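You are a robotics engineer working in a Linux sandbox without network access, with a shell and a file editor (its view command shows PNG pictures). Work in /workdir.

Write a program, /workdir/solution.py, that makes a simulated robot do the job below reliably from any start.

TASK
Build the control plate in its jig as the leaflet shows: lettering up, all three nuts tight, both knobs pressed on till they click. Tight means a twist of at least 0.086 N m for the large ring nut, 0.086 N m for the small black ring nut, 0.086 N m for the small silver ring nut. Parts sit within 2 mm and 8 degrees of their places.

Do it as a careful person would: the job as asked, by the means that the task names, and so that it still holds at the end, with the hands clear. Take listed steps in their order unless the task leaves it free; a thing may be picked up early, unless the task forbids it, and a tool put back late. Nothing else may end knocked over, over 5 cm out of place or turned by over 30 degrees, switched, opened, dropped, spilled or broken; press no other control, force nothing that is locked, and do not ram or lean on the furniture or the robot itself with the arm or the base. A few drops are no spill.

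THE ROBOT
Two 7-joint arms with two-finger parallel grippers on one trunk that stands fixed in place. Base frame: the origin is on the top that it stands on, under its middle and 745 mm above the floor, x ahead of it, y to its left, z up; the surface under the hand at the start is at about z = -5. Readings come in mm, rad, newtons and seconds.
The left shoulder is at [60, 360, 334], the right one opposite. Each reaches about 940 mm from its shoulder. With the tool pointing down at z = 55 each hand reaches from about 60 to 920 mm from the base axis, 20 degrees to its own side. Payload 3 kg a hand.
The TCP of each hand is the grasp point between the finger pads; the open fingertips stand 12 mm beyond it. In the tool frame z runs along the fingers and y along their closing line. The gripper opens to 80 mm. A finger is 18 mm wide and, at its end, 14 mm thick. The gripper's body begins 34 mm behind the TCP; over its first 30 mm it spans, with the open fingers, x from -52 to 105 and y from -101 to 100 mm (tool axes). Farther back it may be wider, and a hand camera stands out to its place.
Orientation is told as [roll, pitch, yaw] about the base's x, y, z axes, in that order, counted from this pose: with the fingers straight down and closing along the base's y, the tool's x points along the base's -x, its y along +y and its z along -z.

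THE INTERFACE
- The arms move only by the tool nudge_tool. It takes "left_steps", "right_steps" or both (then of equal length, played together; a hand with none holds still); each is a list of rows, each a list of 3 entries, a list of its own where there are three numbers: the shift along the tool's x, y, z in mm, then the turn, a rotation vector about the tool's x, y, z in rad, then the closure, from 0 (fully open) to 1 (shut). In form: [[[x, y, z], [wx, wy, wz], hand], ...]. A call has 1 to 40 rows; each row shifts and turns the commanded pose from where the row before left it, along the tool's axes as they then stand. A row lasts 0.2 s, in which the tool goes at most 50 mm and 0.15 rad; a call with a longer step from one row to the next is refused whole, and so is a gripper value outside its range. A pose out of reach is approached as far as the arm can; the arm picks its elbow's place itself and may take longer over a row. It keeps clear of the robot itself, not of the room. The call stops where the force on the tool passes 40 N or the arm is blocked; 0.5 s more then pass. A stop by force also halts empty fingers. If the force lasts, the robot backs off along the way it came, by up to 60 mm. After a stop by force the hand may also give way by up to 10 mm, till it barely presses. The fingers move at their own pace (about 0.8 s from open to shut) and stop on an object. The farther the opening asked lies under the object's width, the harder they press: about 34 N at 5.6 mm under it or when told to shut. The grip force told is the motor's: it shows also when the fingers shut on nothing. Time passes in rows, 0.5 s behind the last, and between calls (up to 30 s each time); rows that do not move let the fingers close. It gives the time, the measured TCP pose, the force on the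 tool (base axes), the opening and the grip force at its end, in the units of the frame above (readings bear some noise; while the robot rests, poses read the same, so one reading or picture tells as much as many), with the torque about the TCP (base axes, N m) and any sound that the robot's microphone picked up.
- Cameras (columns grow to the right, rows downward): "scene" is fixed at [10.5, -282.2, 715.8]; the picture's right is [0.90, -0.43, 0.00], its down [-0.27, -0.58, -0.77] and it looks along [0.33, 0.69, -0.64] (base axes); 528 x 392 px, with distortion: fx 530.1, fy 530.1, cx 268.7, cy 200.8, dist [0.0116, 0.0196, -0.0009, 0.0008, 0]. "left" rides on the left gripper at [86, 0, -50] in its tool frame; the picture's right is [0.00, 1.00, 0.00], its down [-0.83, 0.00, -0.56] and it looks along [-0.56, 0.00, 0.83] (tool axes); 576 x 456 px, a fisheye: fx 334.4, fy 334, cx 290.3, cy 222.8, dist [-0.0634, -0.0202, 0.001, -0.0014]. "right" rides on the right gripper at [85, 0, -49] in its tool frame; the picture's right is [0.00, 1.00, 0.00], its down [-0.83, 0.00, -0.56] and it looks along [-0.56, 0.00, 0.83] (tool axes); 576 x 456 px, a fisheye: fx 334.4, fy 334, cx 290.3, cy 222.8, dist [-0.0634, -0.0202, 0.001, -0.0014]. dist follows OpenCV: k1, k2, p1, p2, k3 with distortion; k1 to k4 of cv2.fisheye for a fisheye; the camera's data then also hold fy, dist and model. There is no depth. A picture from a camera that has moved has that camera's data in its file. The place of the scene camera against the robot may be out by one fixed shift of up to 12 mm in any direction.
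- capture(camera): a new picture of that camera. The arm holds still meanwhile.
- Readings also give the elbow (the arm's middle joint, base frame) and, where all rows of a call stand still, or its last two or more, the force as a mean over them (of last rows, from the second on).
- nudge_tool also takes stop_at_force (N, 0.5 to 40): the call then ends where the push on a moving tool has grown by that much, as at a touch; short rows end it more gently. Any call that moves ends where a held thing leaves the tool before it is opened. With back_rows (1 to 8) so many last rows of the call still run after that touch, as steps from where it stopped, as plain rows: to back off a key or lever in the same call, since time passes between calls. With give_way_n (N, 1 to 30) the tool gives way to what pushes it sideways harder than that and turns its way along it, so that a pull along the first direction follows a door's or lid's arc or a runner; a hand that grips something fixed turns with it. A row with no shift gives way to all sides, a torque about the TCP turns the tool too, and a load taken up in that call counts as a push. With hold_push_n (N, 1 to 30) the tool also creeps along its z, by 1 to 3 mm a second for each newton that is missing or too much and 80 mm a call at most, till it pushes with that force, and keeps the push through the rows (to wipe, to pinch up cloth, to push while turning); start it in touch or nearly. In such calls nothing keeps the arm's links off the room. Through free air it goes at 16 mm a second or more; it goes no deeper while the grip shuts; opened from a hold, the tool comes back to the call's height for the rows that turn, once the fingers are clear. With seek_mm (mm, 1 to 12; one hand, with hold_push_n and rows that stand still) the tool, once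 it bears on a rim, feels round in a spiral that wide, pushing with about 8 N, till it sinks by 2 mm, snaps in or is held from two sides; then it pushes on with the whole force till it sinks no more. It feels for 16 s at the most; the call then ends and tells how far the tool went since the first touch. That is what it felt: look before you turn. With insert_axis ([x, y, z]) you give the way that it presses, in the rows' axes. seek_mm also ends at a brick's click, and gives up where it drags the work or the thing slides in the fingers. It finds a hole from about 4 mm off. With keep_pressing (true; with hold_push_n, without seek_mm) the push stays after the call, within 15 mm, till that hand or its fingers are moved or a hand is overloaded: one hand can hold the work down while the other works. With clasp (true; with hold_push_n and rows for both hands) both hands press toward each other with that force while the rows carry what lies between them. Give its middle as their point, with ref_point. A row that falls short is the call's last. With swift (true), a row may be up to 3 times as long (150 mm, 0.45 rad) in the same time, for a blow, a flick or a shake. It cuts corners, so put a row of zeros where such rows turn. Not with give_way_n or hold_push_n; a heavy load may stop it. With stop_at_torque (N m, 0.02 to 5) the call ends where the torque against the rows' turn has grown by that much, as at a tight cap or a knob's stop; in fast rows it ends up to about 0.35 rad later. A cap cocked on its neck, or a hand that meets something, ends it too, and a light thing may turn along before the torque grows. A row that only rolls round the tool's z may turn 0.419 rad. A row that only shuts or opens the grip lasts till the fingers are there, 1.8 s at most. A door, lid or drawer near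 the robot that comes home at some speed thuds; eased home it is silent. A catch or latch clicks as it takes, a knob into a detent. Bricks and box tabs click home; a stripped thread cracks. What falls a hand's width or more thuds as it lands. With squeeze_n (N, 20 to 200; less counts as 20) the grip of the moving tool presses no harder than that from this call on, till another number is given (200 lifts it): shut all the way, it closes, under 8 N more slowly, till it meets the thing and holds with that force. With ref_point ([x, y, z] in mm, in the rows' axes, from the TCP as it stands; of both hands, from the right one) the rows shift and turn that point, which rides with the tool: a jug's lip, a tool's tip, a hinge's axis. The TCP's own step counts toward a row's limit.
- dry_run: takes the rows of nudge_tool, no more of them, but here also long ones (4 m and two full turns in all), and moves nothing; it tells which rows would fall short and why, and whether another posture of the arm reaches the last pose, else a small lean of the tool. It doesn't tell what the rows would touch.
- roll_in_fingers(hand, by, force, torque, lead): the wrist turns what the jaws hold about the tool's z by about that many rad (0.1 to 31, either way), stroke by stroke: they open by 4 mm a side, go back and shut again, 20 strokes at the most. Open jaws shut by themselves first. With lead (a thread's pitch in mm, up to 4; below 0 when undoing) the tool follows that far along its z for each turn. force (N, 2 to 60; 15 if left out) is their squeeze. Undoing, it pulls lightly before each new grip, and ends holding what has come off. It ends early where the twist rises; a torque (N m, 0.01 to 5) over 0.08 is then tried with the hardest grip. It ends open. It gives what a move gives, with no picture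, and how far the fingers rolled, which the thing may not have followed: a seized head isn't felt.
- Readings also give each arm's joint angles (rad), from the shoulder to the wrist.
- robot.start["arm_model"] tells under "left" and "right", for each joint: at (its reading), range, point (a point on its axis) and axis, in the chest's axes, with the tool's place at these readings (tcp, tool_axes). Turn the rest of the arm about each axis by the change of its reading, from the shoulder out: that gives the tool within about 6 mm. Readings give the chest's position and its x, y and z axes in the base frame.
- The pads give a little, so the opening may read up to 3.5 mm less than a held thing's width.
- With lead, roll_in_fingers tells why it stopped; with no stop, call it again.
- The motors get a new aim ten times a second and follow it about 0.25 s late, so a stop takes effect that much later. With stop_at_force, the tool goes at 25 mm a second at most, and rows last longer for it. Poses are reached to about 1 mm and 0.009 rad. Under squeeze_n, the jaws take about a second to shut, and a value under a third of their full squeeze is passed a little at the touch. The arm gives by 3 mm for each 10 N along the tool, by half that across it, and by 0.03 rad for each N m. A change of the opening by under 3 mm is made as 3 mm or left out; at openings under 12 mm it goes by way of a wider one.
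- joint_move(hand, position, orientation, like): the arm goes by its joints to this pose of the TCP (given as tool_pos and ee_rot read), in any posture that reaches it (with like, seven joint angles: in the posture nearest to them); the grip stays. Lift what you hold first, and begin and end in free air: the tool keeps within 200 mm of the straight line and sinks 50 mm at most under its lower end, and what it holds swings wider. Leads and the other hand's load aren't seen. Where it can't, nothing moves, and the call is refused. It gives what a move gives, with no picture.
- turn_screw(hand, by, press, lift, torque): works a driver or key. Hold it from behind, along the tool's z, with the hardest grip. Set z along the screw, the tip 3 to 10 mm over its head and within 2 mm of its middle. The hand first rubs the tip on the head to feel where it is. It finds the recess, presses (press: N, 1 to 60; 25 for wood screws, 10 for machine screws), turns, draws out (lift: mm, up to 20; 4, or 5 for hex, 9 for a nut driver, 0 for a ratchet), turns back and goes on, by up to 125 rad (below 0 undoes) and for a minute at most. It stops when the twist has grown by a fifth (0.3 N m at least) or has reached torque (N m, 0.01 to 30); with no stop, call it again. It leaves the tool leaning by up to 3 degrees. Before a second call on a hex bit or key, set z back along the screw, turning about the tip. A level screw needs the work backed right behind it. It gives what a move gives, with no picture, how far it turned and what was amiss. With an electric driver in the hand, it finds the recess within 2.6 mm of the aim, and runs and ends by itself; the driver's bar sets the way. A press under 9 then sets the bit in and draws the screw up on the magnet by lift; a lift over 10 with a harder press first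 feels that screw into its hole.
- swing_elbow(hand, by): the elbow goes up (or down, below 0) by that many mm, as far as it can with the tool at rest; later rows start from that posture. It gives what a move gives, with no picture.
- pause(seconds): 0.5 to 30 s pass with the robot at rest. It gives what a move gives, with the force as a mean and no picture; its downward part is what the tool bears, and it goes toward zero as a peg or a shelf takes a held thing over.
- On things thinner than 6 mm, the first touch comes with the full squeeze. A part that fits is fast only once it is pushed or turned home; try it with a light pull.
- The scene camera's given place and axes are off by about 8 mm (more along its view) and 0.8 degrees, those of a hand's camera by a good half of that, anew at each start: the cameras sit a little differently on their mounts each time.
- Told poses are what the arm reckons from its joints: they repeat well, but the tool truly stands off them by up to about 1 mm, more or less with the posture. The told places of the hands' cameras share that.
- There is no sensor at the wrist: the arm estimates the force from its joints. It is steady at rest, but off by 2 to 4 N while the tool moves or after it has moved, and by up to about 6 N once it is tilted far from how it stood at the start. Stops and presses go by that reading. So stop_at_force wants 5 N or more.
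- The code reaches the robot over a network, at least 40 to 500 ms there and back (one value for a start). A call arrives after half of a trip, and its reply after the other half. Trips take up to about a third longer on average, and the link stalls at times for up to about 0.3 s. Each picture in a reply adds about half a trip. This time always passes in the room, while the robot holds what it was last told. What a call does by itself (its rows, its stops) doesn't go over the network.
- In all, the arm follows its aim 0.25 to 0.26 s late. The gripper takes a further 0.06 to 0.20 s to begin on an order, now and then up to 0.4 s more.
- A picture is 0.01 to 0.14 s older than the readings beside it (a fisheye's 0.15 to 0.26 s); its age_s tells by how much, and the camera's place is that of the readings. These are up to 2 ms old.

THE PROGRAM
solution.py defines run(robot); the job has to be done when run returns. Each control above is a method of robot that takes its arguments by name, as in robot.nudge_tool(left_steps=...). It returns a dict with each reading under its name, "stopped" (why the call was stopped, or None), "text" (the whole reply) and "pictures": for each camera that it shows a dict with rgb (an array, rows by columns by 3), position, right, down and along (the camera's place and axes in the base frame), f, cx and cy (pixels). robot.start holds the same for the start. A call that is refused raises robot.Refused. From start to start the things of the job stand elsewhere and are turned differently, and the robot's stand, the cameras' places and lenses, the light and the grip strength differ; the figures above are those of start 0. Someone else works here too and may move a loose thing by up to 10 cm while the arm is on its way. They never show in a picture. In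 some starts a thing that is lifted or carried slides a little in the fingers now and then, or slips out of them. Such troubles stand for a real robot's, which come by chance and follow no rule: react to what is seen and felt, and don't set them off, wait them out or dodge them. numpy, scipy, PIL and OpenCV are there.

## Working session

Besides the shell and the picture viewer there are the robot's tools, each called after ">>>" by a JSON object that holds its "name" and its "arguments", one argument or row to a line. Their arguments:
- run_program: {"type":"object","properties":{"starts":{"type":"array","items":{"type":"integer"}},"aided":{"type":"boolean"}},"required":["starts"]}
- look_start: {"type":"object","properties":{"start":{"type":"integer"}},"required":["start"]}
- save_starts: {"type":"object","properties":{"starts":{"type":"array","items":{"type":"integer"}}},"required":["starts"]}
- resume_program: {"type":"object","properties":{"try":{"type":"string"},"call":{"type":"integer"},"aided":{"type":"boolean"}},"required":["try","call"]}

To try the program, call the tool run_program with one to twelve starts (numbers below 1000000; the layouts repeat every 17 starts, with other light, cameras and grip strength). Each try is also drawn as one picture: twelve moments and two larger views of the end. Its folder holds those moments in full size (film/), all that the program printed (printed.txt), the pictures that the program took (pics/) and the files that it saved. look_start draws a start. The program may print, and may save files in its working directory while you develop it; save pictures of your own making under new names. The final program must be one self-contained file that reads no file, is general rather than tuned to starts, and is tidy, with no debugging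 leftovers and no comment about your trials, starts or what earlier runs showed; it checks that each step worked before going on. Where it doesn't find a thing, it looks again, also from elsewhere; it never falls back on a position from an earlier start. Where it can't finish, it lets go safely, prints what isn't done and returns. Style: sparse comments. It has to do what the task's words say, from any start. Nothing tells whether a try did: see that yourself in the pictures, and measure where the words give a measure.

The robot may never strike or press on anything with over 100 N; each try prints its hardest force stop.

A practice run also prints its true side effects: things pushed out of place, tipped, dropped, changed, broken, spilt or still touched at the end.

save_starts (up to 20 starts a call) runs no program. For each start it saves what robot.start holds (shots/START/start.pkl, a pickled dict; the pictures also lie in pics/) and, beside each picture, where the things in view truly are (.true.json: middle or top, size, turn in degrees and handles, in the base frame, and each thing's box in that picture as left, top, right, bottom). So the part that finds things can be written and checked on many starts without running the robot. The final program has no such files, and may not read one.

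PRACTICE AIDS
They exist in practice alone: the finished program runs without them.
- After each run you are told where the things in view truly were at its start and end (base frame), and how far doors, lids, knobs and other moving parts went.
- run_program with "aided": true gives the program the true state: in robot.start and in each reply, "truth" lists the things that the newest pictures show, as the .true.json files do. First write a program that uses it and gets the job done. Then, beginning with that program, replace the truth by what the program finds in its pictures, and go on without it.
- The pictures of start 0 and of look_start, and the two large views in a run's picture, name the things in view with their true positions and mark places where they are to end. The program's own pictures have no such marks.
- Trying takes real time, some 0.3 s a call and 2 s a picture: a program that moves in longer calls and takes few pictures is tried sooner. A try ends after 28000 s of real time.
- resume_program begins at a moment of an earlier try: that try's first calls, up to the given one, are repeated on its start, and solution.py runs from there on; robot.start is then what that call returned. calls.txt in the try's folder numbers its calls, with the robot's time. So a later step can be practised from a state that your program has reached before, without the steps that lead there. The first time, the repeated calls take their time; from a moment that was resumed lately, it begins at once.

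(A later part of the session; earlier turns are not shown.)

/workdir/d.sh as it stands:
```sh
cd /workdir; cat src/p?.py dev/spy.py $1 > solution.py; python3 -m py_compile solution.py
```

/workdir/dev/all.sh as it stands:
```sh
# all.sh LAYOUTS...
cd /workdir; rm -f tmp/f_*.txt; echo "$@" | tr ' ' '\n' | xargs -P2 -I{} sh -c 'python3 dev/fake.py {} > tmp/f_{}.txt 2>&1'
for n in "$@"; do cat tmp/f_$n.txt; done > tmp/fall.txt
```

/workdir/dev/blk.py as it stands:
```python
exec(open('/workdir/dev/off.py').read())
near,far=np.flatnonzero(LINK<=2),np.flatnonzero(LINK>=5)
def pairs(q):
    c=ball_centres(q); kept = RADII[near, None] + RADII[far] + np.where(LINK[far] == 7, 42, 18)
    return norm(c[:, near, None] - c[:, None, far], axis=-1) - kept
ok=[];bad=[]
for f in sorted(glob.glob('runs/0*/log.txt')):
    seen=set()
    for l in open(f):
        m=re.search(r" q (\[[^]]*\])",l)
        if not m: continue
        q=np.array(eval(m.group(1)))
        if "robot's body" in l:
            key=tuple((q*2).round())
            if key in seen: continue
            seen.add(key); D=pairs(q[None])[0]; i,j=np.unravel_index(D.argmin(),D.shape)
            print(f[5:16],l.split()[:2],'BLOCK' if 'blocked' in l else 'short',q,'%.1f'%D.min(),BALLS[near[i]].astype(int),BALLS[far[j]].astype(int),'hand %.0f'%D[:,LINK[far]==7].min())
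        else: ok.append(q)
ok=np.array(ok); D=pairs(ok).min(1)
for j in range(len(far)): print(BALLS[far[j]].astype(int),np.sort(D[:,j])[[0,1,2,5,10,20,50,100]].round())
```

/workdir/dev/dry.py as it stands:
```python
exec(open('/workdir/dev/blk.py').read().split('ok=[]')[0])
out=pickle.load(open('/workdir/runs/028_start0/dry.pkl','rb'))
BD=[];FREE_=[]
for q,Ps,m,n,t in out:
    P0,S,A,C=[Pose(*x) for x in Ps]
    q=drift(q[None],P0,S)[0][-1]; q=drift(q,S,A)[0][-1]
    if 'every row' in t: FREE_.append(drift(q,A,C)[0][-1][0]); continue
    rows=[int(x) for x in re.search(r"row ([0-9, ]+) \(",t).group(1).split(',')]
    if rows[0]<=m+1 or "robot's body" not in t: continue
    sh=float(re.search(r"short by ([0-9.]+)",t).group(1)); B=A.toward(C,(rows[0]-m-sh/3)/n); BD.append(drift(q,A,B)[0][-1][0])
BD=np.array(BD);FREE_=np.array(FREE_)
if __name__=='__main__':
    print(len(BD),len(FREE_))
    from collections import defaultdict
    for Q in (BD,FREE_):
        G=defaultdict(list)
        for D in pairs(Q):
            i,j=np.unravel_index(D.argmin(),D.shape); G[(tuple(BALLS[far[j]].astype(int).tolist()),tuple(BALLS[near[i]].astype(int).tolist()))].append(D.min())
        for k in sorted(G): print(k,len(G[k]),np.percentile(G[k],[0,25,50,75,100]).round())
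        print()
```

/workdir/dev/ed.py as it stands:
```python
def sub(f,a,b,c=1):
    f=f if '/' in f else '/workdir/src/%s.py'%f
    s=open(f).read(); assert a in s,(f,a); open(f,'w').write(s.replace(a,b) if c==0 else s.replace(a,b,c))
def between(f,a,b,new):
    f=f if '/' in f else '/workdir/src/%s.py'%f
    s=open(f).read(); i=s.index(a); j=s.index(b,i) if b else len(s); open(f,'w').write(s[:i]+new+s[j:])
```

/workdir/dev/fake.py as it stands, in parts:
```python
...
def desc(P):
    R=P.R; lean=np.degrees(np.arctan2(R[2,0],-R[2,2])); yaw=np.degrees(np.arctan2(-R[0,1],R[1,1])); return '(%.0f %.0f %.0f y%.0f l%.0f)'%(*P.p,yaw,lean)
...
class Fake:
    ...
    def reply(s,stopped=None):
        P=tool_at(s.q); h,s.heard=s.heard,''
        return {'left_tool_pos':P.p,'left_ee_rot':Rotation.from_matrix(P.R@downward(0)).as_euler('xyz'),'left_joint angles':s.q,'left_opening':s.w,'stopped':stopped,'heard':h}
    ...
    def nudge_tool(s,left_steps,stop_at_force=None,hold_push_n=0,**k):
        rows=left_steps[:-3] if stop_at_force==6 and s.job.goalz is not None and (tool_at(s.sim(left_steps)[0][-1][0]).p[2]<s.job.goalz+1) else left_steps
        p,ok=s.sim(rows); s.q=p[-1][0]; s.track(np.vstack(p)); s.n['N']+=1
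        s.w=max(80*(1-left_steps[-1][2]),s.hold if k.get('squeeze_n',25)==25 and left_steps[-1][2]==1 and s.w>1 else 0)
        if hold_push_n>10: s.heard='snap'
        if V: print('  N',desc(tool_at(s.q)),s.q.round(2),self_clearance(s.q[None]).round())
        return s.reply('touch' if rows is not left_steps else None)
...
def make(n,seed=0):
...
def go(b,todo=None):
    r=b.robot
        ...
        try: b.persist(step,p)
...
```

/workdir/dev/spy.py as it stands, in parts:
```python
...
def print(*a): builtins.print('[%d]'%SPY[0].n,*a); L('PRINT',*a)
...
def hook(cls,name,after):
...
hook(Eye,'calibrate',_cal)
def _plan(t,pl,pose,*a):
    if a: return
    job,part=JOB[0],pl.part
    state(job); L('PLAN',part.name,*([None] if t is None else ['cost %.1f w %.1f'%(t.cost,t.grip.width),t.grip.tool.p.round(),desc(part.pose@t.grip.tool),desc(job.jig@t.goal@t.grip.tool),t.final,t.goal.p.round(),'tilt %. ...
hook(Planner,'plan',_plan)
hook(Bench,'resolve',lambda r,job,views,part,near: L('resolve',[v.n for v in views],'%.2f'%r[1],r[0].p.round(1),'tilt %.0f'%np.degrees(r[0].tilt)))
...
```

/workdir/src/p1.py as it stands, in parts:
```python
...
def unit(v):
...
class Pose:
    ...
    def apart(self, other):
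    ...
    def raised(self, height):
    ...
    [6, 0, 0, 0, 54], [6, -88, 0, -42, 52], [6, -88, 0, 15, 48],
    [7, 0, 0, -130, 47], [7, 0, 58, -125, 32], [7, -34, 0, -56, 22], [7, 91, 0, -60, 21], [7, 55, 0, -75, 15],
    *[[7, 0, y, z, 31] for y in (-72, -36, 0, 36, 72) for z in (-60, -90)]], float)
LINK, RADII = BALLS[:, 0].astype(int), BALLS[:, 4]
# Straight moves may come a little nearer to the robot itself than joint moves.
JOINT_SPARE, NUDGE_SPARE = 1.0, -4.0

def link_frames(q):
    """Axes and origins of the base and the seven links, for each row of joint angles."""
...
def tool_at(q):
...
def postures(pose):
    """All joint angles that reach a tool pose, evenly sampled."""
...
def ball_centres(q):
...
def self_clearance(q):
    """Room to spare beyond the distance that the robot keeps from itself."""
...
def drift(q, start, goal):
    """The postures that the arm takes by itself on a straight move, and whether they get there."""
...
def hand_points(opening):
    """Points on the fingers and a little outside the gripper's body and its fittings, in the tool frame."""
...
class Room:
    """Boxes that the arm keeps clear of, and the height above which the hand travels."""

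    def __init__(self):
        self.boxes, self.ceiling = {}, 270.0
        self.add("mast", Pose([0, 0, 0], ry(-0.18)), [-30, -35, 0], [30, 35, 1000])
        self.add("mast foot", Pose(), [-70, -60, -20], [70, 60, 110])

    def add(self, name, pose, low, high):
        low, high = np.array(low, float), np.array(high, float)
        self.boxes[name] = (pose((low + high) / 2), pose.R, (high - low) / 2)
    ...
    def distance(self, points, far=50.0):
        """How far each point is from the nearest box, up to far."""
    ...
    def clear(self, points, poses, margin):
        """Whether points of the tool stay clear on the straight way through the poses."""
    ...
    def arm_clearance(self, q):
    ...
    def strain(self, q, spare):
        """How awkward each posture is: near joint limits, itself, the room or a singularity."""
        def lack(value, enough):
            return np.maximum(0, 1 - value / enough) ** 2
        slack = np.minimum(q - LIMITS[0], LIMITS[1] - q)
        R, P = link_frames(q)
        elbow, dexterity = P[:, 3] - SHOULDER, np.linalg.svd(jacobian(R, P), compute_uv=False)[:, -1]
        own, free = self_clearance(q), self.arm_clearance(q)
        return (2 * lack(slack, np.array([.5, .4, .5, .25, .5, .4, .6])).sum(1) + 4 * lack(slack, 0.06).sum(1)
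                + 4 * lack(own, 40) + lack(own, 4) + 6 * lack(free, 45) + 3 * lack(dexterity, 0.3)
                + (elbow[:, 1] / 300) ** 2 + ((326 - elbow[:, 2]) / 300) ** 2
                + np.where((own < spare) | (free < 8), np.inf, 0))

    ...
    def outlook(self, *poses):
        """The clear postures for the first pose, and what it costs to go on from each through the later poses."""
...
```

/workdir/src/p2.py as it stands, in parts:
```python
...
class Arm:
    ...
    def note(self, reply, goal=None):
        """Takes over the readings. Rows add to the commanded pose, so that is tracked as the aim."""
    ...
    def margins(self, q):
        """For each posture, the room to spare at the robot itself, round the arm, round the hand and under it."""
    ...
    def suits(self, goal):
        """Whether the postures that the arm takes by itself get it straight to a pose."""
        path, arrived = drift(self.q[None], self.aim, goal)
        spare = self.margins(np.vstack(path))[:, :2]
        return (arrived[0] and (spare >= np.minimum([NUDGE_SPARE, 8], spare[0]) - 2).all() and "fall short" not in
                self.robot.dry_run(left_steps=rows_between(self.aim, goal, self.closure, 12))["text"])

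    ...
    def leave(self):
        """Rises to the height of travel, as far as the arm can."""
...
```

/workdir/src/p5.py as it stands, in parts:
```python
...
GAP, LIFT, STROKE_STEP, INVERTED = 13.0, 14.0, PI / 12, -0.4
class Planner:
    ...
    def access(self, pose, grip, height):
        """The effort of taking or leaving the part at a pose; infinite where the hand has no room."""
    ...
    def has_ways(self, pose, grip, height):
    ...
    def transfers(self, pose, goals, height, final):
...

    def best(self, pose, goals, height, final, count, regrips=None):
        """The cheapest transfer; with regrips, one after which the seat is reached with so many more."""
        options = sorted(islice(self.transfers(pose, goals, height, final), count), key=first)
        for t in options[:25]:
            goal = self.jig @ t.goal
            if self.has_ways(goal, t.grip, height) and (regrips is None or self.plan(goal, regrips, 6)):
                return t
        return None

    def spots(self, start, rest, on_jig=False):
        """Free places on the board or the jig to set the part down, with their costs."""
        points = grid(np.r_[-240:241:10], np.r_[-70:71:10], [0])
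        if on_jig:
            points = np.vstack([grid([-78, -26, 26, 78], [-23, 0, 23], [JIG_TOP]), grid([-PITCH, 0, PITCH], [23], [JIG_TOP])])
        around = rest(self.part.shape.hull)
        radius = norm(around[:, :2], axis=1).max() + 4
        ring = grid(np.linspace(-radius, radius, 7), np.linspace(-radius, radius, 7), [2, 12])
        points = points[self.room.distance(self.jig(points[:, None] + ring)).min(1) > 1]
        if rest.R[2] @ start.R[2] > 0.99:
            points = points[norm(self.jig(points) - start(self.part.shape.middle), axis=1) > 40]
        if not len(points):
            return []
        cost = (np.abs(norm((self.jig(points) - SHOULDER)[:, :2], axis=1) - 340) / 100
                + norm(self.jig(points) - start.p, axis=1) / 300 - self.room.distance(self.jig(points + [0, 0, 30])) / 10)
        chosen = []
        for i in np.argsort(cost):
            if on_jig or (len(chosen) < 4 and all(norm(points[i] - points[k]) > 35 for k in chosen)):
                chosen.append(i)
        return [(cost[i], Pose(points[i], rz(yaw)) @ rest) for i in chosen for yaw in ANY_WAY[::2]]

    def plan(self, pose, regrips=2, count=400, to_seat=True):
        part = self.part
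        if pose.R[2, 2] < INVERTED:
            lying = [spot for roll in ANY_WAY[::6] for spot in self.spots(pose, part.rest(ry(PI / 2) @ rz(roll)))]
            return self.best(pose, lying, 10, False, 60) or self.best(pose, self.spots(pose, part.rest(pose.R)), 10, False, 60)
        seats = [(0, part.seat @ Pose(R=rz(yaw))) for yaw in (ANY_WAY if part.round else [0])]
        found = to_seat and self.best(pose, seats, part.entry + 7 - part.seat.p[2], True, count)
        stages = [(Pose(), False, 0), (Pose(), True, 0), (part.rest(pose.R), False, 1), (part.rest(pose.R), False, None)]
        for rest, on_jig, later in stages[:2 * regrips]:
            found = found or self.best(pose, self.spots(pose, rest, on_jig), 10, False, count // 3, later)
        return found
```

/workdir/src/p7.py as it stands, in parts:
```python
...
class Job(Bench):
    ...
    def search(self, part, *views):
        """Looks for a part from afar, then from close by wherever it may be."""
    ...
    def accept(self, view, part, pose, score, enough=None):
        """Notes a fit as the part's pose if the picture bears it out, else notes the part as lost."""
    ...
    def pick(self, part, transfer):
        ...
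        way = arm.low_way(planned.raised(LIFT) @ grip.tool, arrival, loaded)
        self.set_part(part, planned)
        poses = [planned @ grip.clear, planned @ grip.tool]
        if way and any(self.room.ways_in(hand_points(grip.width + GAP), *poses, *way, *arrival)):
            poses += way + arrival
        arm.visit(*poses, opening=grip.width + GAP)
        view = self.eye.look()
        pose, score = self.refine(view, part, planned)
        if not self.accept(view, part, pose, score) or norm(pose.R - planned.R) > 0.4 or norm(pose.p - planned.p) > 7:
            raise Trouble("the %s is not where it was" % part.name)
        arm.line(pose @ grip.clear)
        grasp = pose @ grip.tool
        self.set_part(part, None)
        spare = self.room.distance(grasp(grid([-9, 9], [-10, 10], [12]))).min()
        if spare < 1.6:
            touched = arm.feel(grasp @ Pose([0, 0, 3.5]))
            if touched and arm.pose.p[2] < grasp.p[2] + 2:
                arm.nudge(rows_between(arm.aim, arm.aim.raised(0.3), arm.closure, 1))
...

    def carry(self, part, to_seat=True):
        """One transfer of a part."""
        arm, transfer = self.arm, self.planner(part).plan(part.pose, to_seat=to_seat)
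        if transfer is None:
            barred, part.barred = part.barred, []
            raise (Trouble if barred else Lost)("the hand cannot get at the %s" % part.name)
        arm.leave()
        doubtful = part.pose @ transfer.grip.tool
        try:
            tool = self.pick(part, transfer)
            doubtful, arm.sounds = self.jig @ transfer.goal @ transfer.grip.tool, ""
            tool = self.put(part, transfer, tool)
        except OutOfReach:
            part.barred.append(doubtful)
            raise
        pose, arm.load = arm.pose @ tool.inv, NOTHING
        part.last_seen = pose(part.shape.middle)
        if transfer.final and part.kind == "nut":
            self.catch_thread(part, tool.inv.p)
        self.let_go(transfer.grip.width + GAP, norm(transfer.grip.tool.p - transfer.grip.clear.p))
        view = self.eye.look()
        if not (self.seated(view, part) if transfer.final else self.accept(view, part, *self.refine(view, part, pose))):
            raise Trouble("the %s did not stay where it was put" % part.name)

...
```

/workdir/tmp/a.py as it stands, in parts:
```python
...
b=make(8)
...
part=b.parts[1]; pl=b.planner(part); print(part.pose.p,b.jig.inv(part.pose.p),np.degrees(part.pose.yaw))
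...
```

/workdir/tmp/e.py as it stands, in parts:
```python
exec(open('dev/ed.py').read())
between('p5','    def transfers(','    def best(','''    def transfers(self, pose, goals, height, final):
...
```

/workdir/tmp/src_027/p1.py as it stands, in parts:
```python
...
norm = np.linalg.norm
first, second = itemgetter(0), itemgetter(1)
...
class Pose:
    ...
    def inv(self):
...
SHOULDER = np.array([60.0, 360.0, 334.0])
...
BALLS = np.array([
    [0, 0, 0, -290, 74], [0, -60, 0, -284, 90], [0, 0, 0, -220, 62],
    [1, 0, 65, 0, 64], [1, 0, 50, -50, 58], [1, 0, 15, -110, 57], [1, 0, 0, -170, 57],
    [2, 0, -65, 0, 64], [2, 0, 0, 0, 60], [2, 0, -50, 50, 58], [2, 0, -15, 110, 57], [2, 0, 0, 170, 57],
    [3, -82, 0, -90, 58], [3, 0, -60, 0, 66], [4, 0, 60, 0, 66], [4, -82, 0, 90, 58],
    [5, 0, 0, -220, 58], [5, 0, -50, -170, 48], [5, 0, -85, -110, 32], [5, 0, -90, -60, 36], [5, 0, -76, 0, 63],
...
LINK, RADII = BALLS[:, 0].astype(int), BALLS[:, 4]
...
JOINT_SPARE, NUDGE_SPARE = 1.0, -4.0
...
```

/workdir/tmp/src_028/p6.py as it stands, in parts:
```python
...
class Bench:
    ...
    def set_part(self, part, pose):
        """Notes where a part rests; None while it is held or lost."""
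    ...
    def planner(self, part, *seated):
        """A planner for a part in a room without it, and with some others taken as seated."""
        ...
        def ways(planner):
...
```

```bash
cd /workdir && cat > tmp/c.py <<'E'
__name__='x'
exec(open('/workdir/dev/dry.py').read())
R=[]
for q,D in zip(BD,pairs(BD)):
    i,j=np.unravel_index(D.argmin(),D.shape)
    if BALLS[far[j]][1]==91:
        Rr,P=link_frames(q[None]); c=ball_centres(q[None])[0,far[j]]-SHOULDER; c1=c@Rr[0,1]
        d=unit(ball_centres(q[None])[0,near[i]]-ball_centres(q[None])[0,far[j]])@Rr[0,7]
        R.append((round(c[2]),round(float(np.degrees(np.arctan2(c1[1],c1[0])))),round(float(np.degrees(np.arctan2(c[1],c[0])))),round(float(norm(c[:2]))),round(float(D.min())),d.round(1).tolist()))
for r in sorted(R): print(r)
q=np.array([-1.56,0.39,0.54,2.85,-0.3,1.05,0.23]);Rr,P=link_frames(q[None]); c=ball_centres(q[None])[0,28]-SHOULDER; print(c,norm(c[:2]),unit(-c*[1,1,0])@Rr[0,7])
E
python3 tmp/c.py
```

```text
(-286, -18, -36, 126, -7, [0.7, 0.7, -0.2])
(-272, 4, 4, 124, -8, [0.8, 0.6, -0.2])
(-267, -19, -37, 126, -5, [0.7, 0.7, -0.0])
(-248, 14, 22, 122, -10, [0.8, 0.5, -0.3])
(-243, -52, -16, 121, -11, [0.3, 1.0, -0.0])
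(-236, -8, 13, 124, -8, [0.7, 0.7, -0.1])
(-228, -3, -11, 125, -6, [0.9, 0.3, -0.2])
(-226, -2, 17, 122, -9, [0.8, 0.6, 0.0])
(-217, -3, -49, 123, -7, [0.5, 0.9, -0.2])
(-213, 40, -53, 125, -6, [0.8, 0.6, -0.2])
(-212, 9, -42, 124, -7, [0.5, 0.8, -0.1])
(-211, 21, -15, 122, -9, [0.9, 0.1, -0.3])
(-209, 12, 7, 122, -9, [0.8, 0.6, -0.1])
(-202, 23, 28, 120, -12, [0.9, 0.5, -0.1])
(-201, 21, 17, 120, -12, [0.8, 0.6, -0.1])
(-198, 21, 14, 121, -11, [0.7, 0.7, -0.0])
(-195, 29, 42, 114, -18, [1.0, 0.0, 0.0])
(-193, 36, -24, 123, -9, [0.5, 0.9, 0.0])
(-191, -1, 2, 116, -16, [0.3, 1.0, 0.1])
(-182, 55, 8, 116, -15, [0.7, 0.7, 0.1])
(-180, 105, 9, 115, -16, [0.3, -0.9, 0.2])
(-178, 55, -21, 119, -12, [0.7, 0.7, 0.1])
(-171, 86, 46, 104, -26, [1.0, -0.0, 0.2])
(-162, 82, 28, 110, -17, [0.7, 0.6, 0.3])
(-159, 88, 3, 113, -14, [0.6, 0.7, 0.3])
(-156, 85, -23, 121, -5, [0.5, 0.8, 0.3])
(-153, 92, -46, 107, -18, [0.5, 0.7, -0.4])
(-149, 84, 16, 125, -3, [0.5, 0.8, -0.3])
(-147, 87, -14, 110, -18, [0.4, 0.8, -0.4])
(-147, 94, -32, 113, -15, [0.6, 0.7, -0.4])
(-147, 110, 0, 110, -17, [0.9, -0.0, -0.4])
(-145, 98, -34, 114, -15, [0.8, 0.5, -0.3])
(-131, 105, -10, 116, -16, [0.9, 0.3, -0.2])
(-127, 101, -15, 117, -18, [0.6, 0.3, -0.7])
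[  72.979   91.455 -183.325] 117.0044139850691 [ 0.499 -0.033  0.866]
```

```bash
cd /workdir && cat > tmp/b.py <<'E'
exec(open('tmp/a.py').read().split('k=0')[0])
for g in G:
    at,above,away=part.pose@g.tool,part.pose.raised(LIFT)@g.tool,part.pose@g.clear
    if g.width==6 and re.search(r'y(20|35|50|65) l(58|60|63|65)',desc(at)):
        out=[]
        for P in (at,away):
            pts=P(hand_points(g.width+GAP)); d=pl.room.distance(pts); out+=[round(float(d.min()),1),hand_points(19)[d.argmin()].round(),b.jig.inv(pts[d.argmin()]).round()]
        print(desc(at),*out)
E
python3 tmp/b.py; cat > tmp/c.py <<'E'
__name__='x'
exec(open('/workdir/dev/dry.py').read())
Q=np.array([q for q,D in zip(BD,pairs(BD)) if BALLS[far[D.min(0).argmin()]][1]==91])
q=np.array([[-0.66,0.32,0.09,2.81,-0.26,1.1,0.03]]); A=tool_at(q[0]); bad=drift(q,A,Pose([146.7,453.2,50.7],A.R)@Pose([0,0,19.8]))[0][-1]
Q=np.vstack([Q,bad,[-1.56,0.39,0.54,2.85,-0.3,1.05,0.23]])
R,P=link_frames(Q); C=np.einsum('nkj,nji->nki',ball_centres(Q)[:,near]-P[:,7:],R[:,7])
res=[]
for x,y,z,r in product(range(82,100,2),range(0,20,2),range(-72,-50,2),range(4,22,2)):
    d=np.minimum(*[(norm(C-[x,s*y,z],axis=-1)-RADII[near]-r-42).min(1) for s in (1,-1)])
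    res.append(((np.maximum(d[:-2]+7,0)**2).sum()*3+(np.minimum(d[:-2]+7,0)**2).sum()*.2+10*max(d[-2]+5,0)**2+10*min(d[-1]+3,0)**2,(x,y,z,r),d[-2:],np.percentile(d[:-2],[0,50,90,100])))
for r in sorted(res,key=first)[:5]: print(r)
E
python3 tmp/c.py
```

```text
[127.849 446.556  -6.   ] [ -89.041 -140.684  -14.   ] 80.0
936
(130 447 41 y20 l58) 5.3 [-55. -18. -34.] [-90. -77.   5.] 3.8 [-34. -74. -95.] [-52.  -6.  67.]
(130 448 41 y35 l58) -3.4 [ -34. -104.  -95.] [-54.  -0.  56.] 3.8 [ -34. -104.  -62.] [-48.  -9.  49.]
(129 448 41 y50 l58) 5.3 [-55. -18. -34.] [-121.  -86.    5.] 16.1 [-55. -18. -34.] [-133.  -75.   16.]
(129 449 41 y65 l58) 5.3 [-55. -18. -34.] [-134.  -96.    5.] 16.1 [-55. -18. -34.] [-149.  -88.   16.]
(130 447 41 y20 l60) 2.7 [-55. -18. -34.] [-89. -78.   3.] -0.8 [-34. -74. -95.] [-53.  -5.  61.]
(130 448 41 y35 l60) -2.8 [ -34. -104.  -95.] [-55.   1.  51.] 3.0 [ -34. -104.  -62.] [-49.  -9.  45.]
(130 449 41 y50 l60) 2.7 [-55. -18. -34.] [-120.  -87.    3.] 12.7 [-55. -18. -34.] [-133.  -75.   13.]
(129 449 41 y65 l60) 2.7 [-55. -18. -34.] [-133.  -97.    3.] 12.7 [-55. -18. -34.] [-149.  -89.   13.]
(131 448 41 y20 l63) 0.1 [-55. -18. -34.] [-89. -79.   0.] -2.1 [-34. -74. -95.] [-53.  -4.  56.]
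(130 448 41 y35 l63) -2.2 [ -34. -104.  -95.] [-55.   2.  47.] 2.4 [ -34. -104.  -62.] [-49.  -8.  41.]
(130 449 41 y50 l63) 0.1 [-55. -18. -34.] [-120.  -88.    0.] 9.4 [-55. -18. -34.] [-133.  -75.    9.]
(129 449 41 y65 l63) 0.1 [-55. -18. -34.] [-132.  -97.    0.] 9.4 [-55. -18. -34.] [-148.  -89.    9.]
(131 448 41 y20 l65) -2.4 [-55. -18. -34.] [-89. -81.  -2.] -3.8 [-34. -74. -95.] [-54.  -2.  51.]
(131 448 41 y35 l65) -2.4 [-55. -18. -34.] [-104.  -82.   -2.] 1.7 [ -34. -104.  -62.] [-50.  -7.  37.]
(130 449 41 y50 l65) -2.4 [-55. -18. -34.] [-119.  -88.   -2.] 6.0 [-55. -18. -34.] [-132.  -76.    6.]
(129 450 41 y65 l65) -2.1 [-55. -18. -34.] [-131.  -98.   -2.] 6.0 [-55. -18. -34.] [-147.  -89.    6.]
(np.float64(334.1213933188024), (96, 8, -64, 12), array([-3.763, -3.648]), array([-20.6  , -11.222,  -5.815,  -4.423]))
(np.float64(342.2032942036864), (94, 10, -64, 12), array([-4.018, -2.824]), array([-20.134, -10.922,  -5.417,  -3.427]))
(np.float64(348.74292151645136), (98, 10, -62, 10), array([-4.913, -4.142]), array([-20.975, -11.762,  -6.059,  -4.352]))
(np.float64(351.59555957278536), (90, 8, -66, 16), array([-4.193, -3.516]), array([-21.332, -10.565,  -5.828,  -3.521]))
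(np.float64(352.4219956978812), (98, 10, -64, 10), array([-3.194, -2.271]), array([-20.438, -11.801,  -6.331,  -5.037]))
```

```bash
cd /workdir && python3 - <<'E'
exec(open('dev/ed.py').read())
sub('p1','[7, 91, 0, -60, 21], [7, 55, 0, -75, 15],\n    *[','[7, 55, 0, -75, 15],\n    [7, 94, -10, -64, 12], [7, 94, 10, -64, 12], *[')
E
cat > tmp/b.py <<'E'
exec(open('tmp/a.py').read().split('k=0')[0])
for g in G:
    at,above,away=part.pose@g.tool,part.pose.raised(LIFT)@g.tool,part.pose@g.clear
    if g.width==6 and re.search(r'y(-10|5|20|35|50|65|80) l(58|60|63|65)',desc(at)):
        q=postures(at); i=self_clearance(q).argmax()
        print(desc(at),pl.room.clear(hand_points(g.width+GAP),[at,away],0), pl.room.clear(hand_points(g.width),[at,above],0),self_clearance(q)[i].round(1),pl.room.arm_clearance(q).max().round(1),q[i],pl.access(part.pose,g,LIFT))
q=np.array([[-1.56,0.39,0.54,2.85,-0.3,1.05,0.23]]); c=ball_centres(q)[0]; d=pl.room.distance(c,120.)-RADII; d[(LINK<3)|(RADII<=31)]=99; print(d.min(),BALLS[d.argmin()],b.jig.inv(c[d.argmin()]))
E
python3 tmp/b.py
```

```text
[127.849 446.556  -6.   ] [ -89.041 -140.684  -14.   ] 80.0
936
(128 449 41 y80 l58) True True -10.8 -28.0 [-2.39   0.56   0.883  2.889 -0.447  1.019  0.52 ] inf
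(130 446 41 y-10 l58) True True -32.4 1.5 [ 1.089  0.637 -0.904  2.978  0.454  0.885 -0.667] inf
(130 447 41 y5 l58) True True -14.6 11.5 [-2.299  1.566  1.111  2.794 -1.353  2.21   0.791] inf
(130 447 41 y20 l58) True True -11.6 33.8 [-1.734  0.531  0.874  2.86  -0.756  1.193  0.406] inf
(130 448 41 y35 l58) False False -8.6 54.0 [ 2.752 -0.302  2.849  2.893 -0.004  0.96  -0.102] inf
(129 448 41 y50 l58) True True -6.0 23.6 [ 2.859 -0.339  2.653  2.879  0.227  0.992 -0.192] inf
(129 449 41 y65 l58) True True -7.9 -8.6 [-0.618  0.311 -0.335  2.882  0.263  0.992 -0.126] inf
(128 449 41 y80 l60) True True -6.0 -33.8 [-1.489  0.328  0.253  2.877  0.104  0.984  0.086] inf
(131 446 41 y-10 l60) True True -30.3 -4.5 [ 0.491  0.384 -0.613  2.966 -0.147  0.863 -0.225] inf
(131 447 41 y5 l60) True True -10.6 6.9 [-1.653 -1.454  2.153  2.805  1.111  1.669 -1.166] inf
(130 447 41 y20 l60) False True -6.9 31.2 [-1.991  0.838  1.012  2.796 -0.948  1.473  0.594] inf
(130 448 41 y35 l60) False False -3.6 51.3 [ 1.654 -0.411 -2.55   2.842 -0.444  1.088  0.258] inf
(130 449 41 y50 l60) True True -0.8 19.3 [-2.383 -1.193  2.078  2.749  1.007  1.645 -0.88 ] inf
(129 449 41 y65 l60) True True -2.8 -13.8 [ 0.711 -0.804 -2.171  2.805 -0.725  1.27   0.684] inf
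(128 450 41 y80 l63) True True -1.2 -39.2 [-2.784 -1.12   2.087  2.735  1.042  1.725 -0.74 ] inf
(131 446 41 y-10 l63) True True -29.4 -10.4 [ 1.574 -0.74  -2.198  2.84  -1.033  1.479  0.488] inf
(131 447 41 y5 l63) True True -9.0 2.7 [ 1.189 -1.061 -2.092  2.772 -1.107  1.742  0.66 ] inf
(131 448 41 y20 l63) False True -2.2 28.9 [-2.839 -0.483  2.47   2.851  0.195  1.027 -0.347] inf
(130 448 41 y35 l63) False False 1.5 46.2 [ 0.969  1.311 -1.038  2.726  1.001  1.687 -0.986] inf
(130 449 41 y50 l63) True True 4.4 15.2 [ 0.547  0.929 -0.989  2.751  0.819  1.434 -0.724] inf
(129 449 41 y65 l63) True True 2.3 -18.7 [-1.281  0.362  0.197  2.828  0.002  1.047  0.078] inf
(128 450 41 y80 l65) True True 3.6 -44.2 [-2.794 -1.173  2.1    2.702  1.034  1.786 -0.765] inf
(131 446 41 y-10 l65) False False -28.5 -16.3 [-2.307 -0.596  2.386  2.905  0.199  0.951 -0.478] inf
(131 447 41 y5 l65) False False -8.0 -1.2 [ 1.156 -1.192 -2.092  2.732 -1.129  1.878  0.717] inf
(131 448 41 y20 l65) False False 2.5 26.9 [ 1.218  1.452 -1.003  2.713  1.024  1.747 -1.101] inf
(131 448 41 y35 l65) False False 6.5 41.0 [ 0.826 -1.24  -2.095  2.687 -1.019  1.797  0.832] inf
(130 449 41 y50 l65) False False 9.4 11.5 [ 0.525 -1.482 -2.086  2.662 -1.073  1.944  0.995] inf
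(129 450 41 y65 l65) False False 7.4 -23.2 [ 0.594 -1.07  -2.151  2.72  -0.841  1.51   0.832] inf
17.79175234421615 [  4. -82.   0.  90.  58.] [-244.208 -101.625  499.396]
```

```bash
cd /workdir && cat > tmp/e.py <<'E'
exec(open('dev/ed.py').read())
sub('p1','''    """Boxes that the arm keeps clear of, and the height above which the hand travels."""
''','''    """Boxes that the arm keeps clear of. The hand travels above ceiling; daring is taken off the arm's margins."""
''')
sub('p1','self.boxes, self.ceiling = {}, 270.0','self.boxes, self.ceiling, self.daring = {}, 270.0, 0')
sub('p1','np.where((own < spare) | (free < 8), np.inf, 0))','np.where(np.minimum(own - spare, free - ROOM_SPARE) < -self.daring, np.inf, 0))')
sub('p1','JOINT_SPARE, NUDGE_SPARE = 1.0, -4.0','JOINT_SPARE, NUDGE_SPARE, ROOM_SPARE = 1.0, -4.0, 8.0')
sub('p2','''        spare = self.margins(np.vstack(path))[:, :2]
        return (arrived[0] and (spare >= np.minimum([NUDGE_SPARE, 8], spare[0]) - 2).all()''','''        spare = self.margins(np.vstack(path))[:, :2] - [NUDGE_SPARE, ROOM_SPARE]
        return (arrived[0] and (spare >= np.minimum(-self.room.daring, spare[0]) - 2).all()''')
between('p5','    def best(','    def spots(','''    def best(self, pose, goals, height, final, count, stages=None):
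        """The cheapest transfer; with stages, one after which a plan of that depth leads on."""
        options = sorted(islice(self.transfers(pose, goals, height, final), count), key=first)
        for t in options[:25]:
            goal = self.jig @ t.goal
            if self.has_ways(goal, t.grip, height) and (stages is None or self.plan(goal, stages, 6)):
                return t
        return None

''')
between('p5','    def plan(','        part = self.part\n        if pose.R','''    def plan(self, pose, stages, count=400, to_seat=True):
        """To the seat, else as far down this list as stages allows: stand the part on the board, stand it on the
        jig, turn it so that it can be stood up, move it anywhere."""
''')
between('p5','        stages = [(Pose()',None,'''        ways = [(Pose(), False, 0), (Pose(), True, 0), (part.rest(pose.R), False, 2), (part.rest(pose.R), False, None)]
        for rest, on_jig, later in ways[:stages]:
            found = found or self.best(pose, self.spots(pose, rest, on_jig), 10, False, count // 3, later)
        return found
''')
between('p7','    def carry(','        arm.leave()\n        doubtful','''    def next_transfer(self, part, to_seat):
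        """Plans with wide margins first."""
        for self.room.daring, stages in ((-5, 2), (0, 3), (7, 4))[part.kind != "pot":]:
            transfer = self.planner(part).plan(part.pose, stages, to_seat=to_seat)
            if transfer:
                self.room.daring = max(self.room.daring, 0)
                return transfer
        barred, part.barred = part.barred, []
        raise (Trouble if barred else Lost)("the hand cannot get at the %s" % part.name)

    def carry(self, part, to_seat=True):
        """One transfer of a part."""
        arm, transfer = self.arm, self.next_transfer(part, to_seat)
''')
sub('p7','''        if not self.accept(view, part, pose, score) or norm(pose.R - planned.R) > 0.4 or norm(pose.p - planned.p) > 7:
''','''        if (not self.accept(view, part, pose, score) or norm(pose.R - planned.R) > 0.4 or norm(pose.p - planned.p) > 7
                or (pose.apart(planned) > 3 and self.planner(part).access(pose, grip, LIFT) == np.inf)):
''')
sub('dev/spy.py','''def _plan(t,pl,pose,*a):
    if a: return
    job,part=JOB[0],pl.part
''','''def _plan(t,job,part,*a):
''')
sub('dev/spy.py',"hook(Planner,'plan',_plan)","hook(Job,'next_transfer',_plan)")
sub('dev/spy.py',"'cost %.1f w %.1f'%(t.cost,t.grip.width)","'cost %.1f w %.1f dare %d'%(t.cost,t.grip.width,job.room.daring)")
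E
python3 tmp/e.py; time timeout 570 sh dev/all.sh 7 8 9 1;  cut -c1-300 tmp/fall.txt | grep -vE "(nut|knob) .* L0\.[0-9] "
```

```text
== layout 7
toggle switch   8s N12 J5 3.6 L1.6 [10. 23.]  | c7/2/4 w11 (191 629 50 y78 l0)>(251 439 60 y78 l0)
blue pot       45s N41 J16 9.4 L3.7 [-1. 26.]  | c7/1/0 w8 (125 511 38 y31 l50)>(216 583 52 y-42 l50) STAGE | c7/1/3 w8 (214 585 50 y-57 l0)>(254 387 60 y-147 l0)
green pot      29s N36 J11 6.3 L0.7 [-2. 47.]  | c7/1/0 w8 (142 236 38 y-62 l50)>(266 184 52 y-72 l50) STAGE | c5/1/3 w18 (264 187 40 y-27 l-0)>(257 335 50 y-177 l0)
plate           8s N16 J6 3.0 L1.4 [ 0. 15.]  | c11/3/6 w36 (291 642 26 y93 l0)>(251 441 54 y93 l0)
== layout 8
blue pot       22s N17 J1 0.8 L0.0 [ 1. 25.]  | c15/4/0 w6 (130 448 41 y35 l63)>(261 602 55 y-72 l63) STAGE
toggle switch   9s N13 J5 4.1 L1.3 [-3. 22.]  | c6/2/4 w13 (210 607 36 y93 l0)>(270 417 46 y93 l0)
blue pot        7s N13 J5 2.5 L1.3 [ 2. 28.]  | c5/1/2 w8 (260 605 46 y108 l0)>(273 365 56 y48 l0)
green pot       8s N16 J3 3.2 L0.0 [10. 35.]  | c3/1/1 w18 (344 385 36 y-92 l0)>(276 313 46 y-177 l0)
plate          18s N15 J2 2.2 L0.0 [ 8. 47.]  | c6/0/4 w36 (315 522 22 y93 l0)>(275 321 50 y93 l0)
== layout 9
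toggle switch   3s N15 J6 3.2 L0.1 [25. 12.]  | c4/2/1 w13 (244 510 38 y89 l-10)>(291 316 48 y89 l-10)
blue pot        7s N17 J11 4.4 L1.4 [15. 43.]  | c14/6/1 w8 (197 395 51 y173 l-40)>(290 267 61 y-106 l-40)
green pot      10s N14 J1 1.0 L0.0 [31. 39.]  | c4/0/1 w8 (373 143 48 y-140 l0)>(289 213 58 y-46 l0)
plate           6s N23 J13 4.8 L0.3 [25.  4.]  | c2/1/1 w36 (344 463 24 y89 l0)>(290 265 52 y89 l0)
== layout 1
toggle switch   4s N11 J3 1.7 L0.6 [14. 54.]  | c8/1/0 w11 (209 582 52 y-42 l40)>(269 392 62 y-42 l40)
blue pot        6s N19 J1 0.6 L0.0 [ 6. 26.]  | c9/2/0 w8 (139 517 38 y17 l40)>(271 340 62 y-42 l40)
green pot       7s N16 J4 2.4 L0.2 [54. 54.]  | c3/1/1 w18 (351 296 39 y-77 l0)>(273 289 49 y-177 l0)
plate          13s N15 J9 5.4 L0.0 [12. 34.]  | c5/1/3 w36 (312 498 25 y93 l0)>(272 297 53 y93 l0)
real	3m32.188s
user	6m28.616s
sys	0m1.174s
```

```bash
cd /workdir && sed -i "s/self_clearance(s.q\[None\]).round())/self_clearance(s.q[None]).round(),s.worst.round())/" dev/fake.py && V=1 python3 dev/fake.py 9 > tmp/v9.txt; awk '/^green pot/{p=1} /^plate/{p=0} p' tmp/v9.txt | cut -c1-130 | head -24; sh d.sh
```

```text
green pot      10s N14 J1 1.0 L0.0 [31. 39.]  | c4/0/1 w8 (373 143 48 y-140 l0)>(289 213 58 y-46 l0)
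  N (289 213 102 y-46 l0) [ 2.68  0.68 -1.69  3.    1.29  0.71 -1.05] [25.] [25. 54.]
  J (289 213 102 y-46 l0) [ 2.66  0.79 -1.65  3.    1.35  0.81 -1.08] [27.] [25. 54.]
 | c2/1/1 w36 (344 463 24 y89 l0)>(290 265 52 y89 l0)
  N (289 213 102 y-46 l0) [ 2.66  0.79 -1.65  3.    1.35  0.81 -1.08] [27.] [25. 54.]
  J (314 248 100 y-31 l-2) [ 2.49  0.65 -1.69  2.99  1.34  0.7  -1.02] [29.] [25. 48.]
  J (367 -9 164 y-57 l-28) [ 2.16  0.27 -1.04  2.54  1.61  0.04 -1.45] [118.] [25. 48.]
  J (462 200 130 y-31 l-22) [ 1.11  0.17 -0.44  2.62  1.56 -0.11 -1.46] [107.] [25. 48.]
  J (467 410 148 y-5 l-22) [ 0.06  0.07  0.16  2.71  1.51 -0.26 -1.47] [95.] [25. 48.]
  J (381 476 111 y42 l-15) [-0.54  0.17  0.55  2.65  2.06 -0.35 -1.4 ] [103.] [25. 48.]
  J (320 455 102 y89 l-0) [-1.14  0.27  0.94  2.6   2.62 -0.44 -1.33] [71.] [25. 10.]
  N (326 457 90 y89 l-0) [-1.06  0.31  0.87  2.58  2.55 -0.42 -1.25] [76.] [25.  7.]
  J (326 457 90 y89 l-0) [-1.03  0.3   0.83  2.58  2.58 -0.42 -1.29] [76.] [25.  7.]
  N (329 458 85 y89 l-0) [-0.99  0.32  0.8   2.57  2.55 -0.41 -1.25] [79.] [25.  7.]
  J (329 458 85 y89 l-0) [-0.94  0.31  0.74  2.56  2.6  -0.4  -1.31] [79.] [25.  7.]
  N (332 459 79 y89 l-0) [-0.91  0.32  0.71  2.55  2.57 -0.4  -1.28] [82.] [25.  7.]
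  N (338 461 67 y89 l-0) [-0.85  0.36  0.65  2.54  2.52 -0.38 -1.23] [88.] [25.  7.]
  N (341 462 61 y89 l-0) [-0.82  0.38  0.63  2.53  2.5  -0.37 -1.2 ] [91.] [25.  5.]
  N (344 463 56 y89 l-0) [-0.79  0.4   0.6   2.52  2.47 -0.36 -1.18] [94.] [25.  4.]
  J (344 463 56 y89 l-0) [-0.74  0.39  0.53  2.5   2.55 -0.35 -1.26] [94.] [25.  4.]
  N (344 463 44 y89 l0) [-0.68  0.42  0.48  2.5   2.51 -0.33 -1.22] [94.] [25.  4.]
  N (344 463 24 y89 l-0) [-0.58  0.46  0.39  2.5   2.47 -0.27 -1.16] [94.] [25.  4.]
  N (344 463 24 y89 l-0) [-0.58  0.46  0.39  2.5   2.47 -0.27 -1.16] [94.] [25.  4.]
  N (344 463 38 y89 l-0) [-0.65  0.43  0.46  2.5   2.5  -0.31 -1.2 ] [94.] [25.  4.]
```

```bash
cd /workdir && cat > tmp/a.py <<'E'
__name__='x'
exec(open('/workdir/dev/fake.py').read())
b=make(9)
for p in b.parts[:3]: b.set_part(p,b.jig@p.seat)
b.robot.q=np.array([ 2.66,0.79,-1.65,3.,1.35,0.81,-1.08]); b.arm.note(b.robot.reply())
_t=Arm.travel
def t(s,*poses):
    o,c=s.room.outlook(*poses); print('travel',[desc(p) for p in poses])
    for i in np.argsort(c)[:np.isfinite(c).sum():4]: print('   ',o[i].round(2),round(c[i]/len(poses),1),round(.07*((o[i]-s.q)**2).sum(),1),s.margins(o[i][None]).round())
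    return _t(s,*poses)
Arm.travel=t
_r=Arm.route
def r(s,g,*a):
    x=_r(s,g,*a); print('route',g.round(2),len(x)); return x
Arm.route=r
go(b,[(b.build,b.parts[3])])
E
python3 tmp/a.py | cut -c1-250
```

```text
travel ['(320 455 102 y89 l0)', '(344 463 56 y89 l0)', '(344 463 44 y89 l0)', '(344 463 24 y89 l0)', '(344 463 45 y89 l0)', '(333 423 87 y89 l0)', '(322 384 87 y89 l0)', '(312 344 94 y89 l0)', '(301 305 94 y89 l0)', '(290 265 94 y89 l0)', '(290 265 8
    [-1.14  0.27  0.94  2.6   2.62 -0.44 -1.33] 5.6 1.7 [[71. 10. 30. 24.]]
route [-1.14  0.27  0.94  2.6   2.62 -0.44 -1.33] 6
plate           8s N22 J12 4.6 L0.3 [26.  4.]  | c2/1/1 w36 (344 463 24 y89 l0)>(290 265 52 y89 l0)
```

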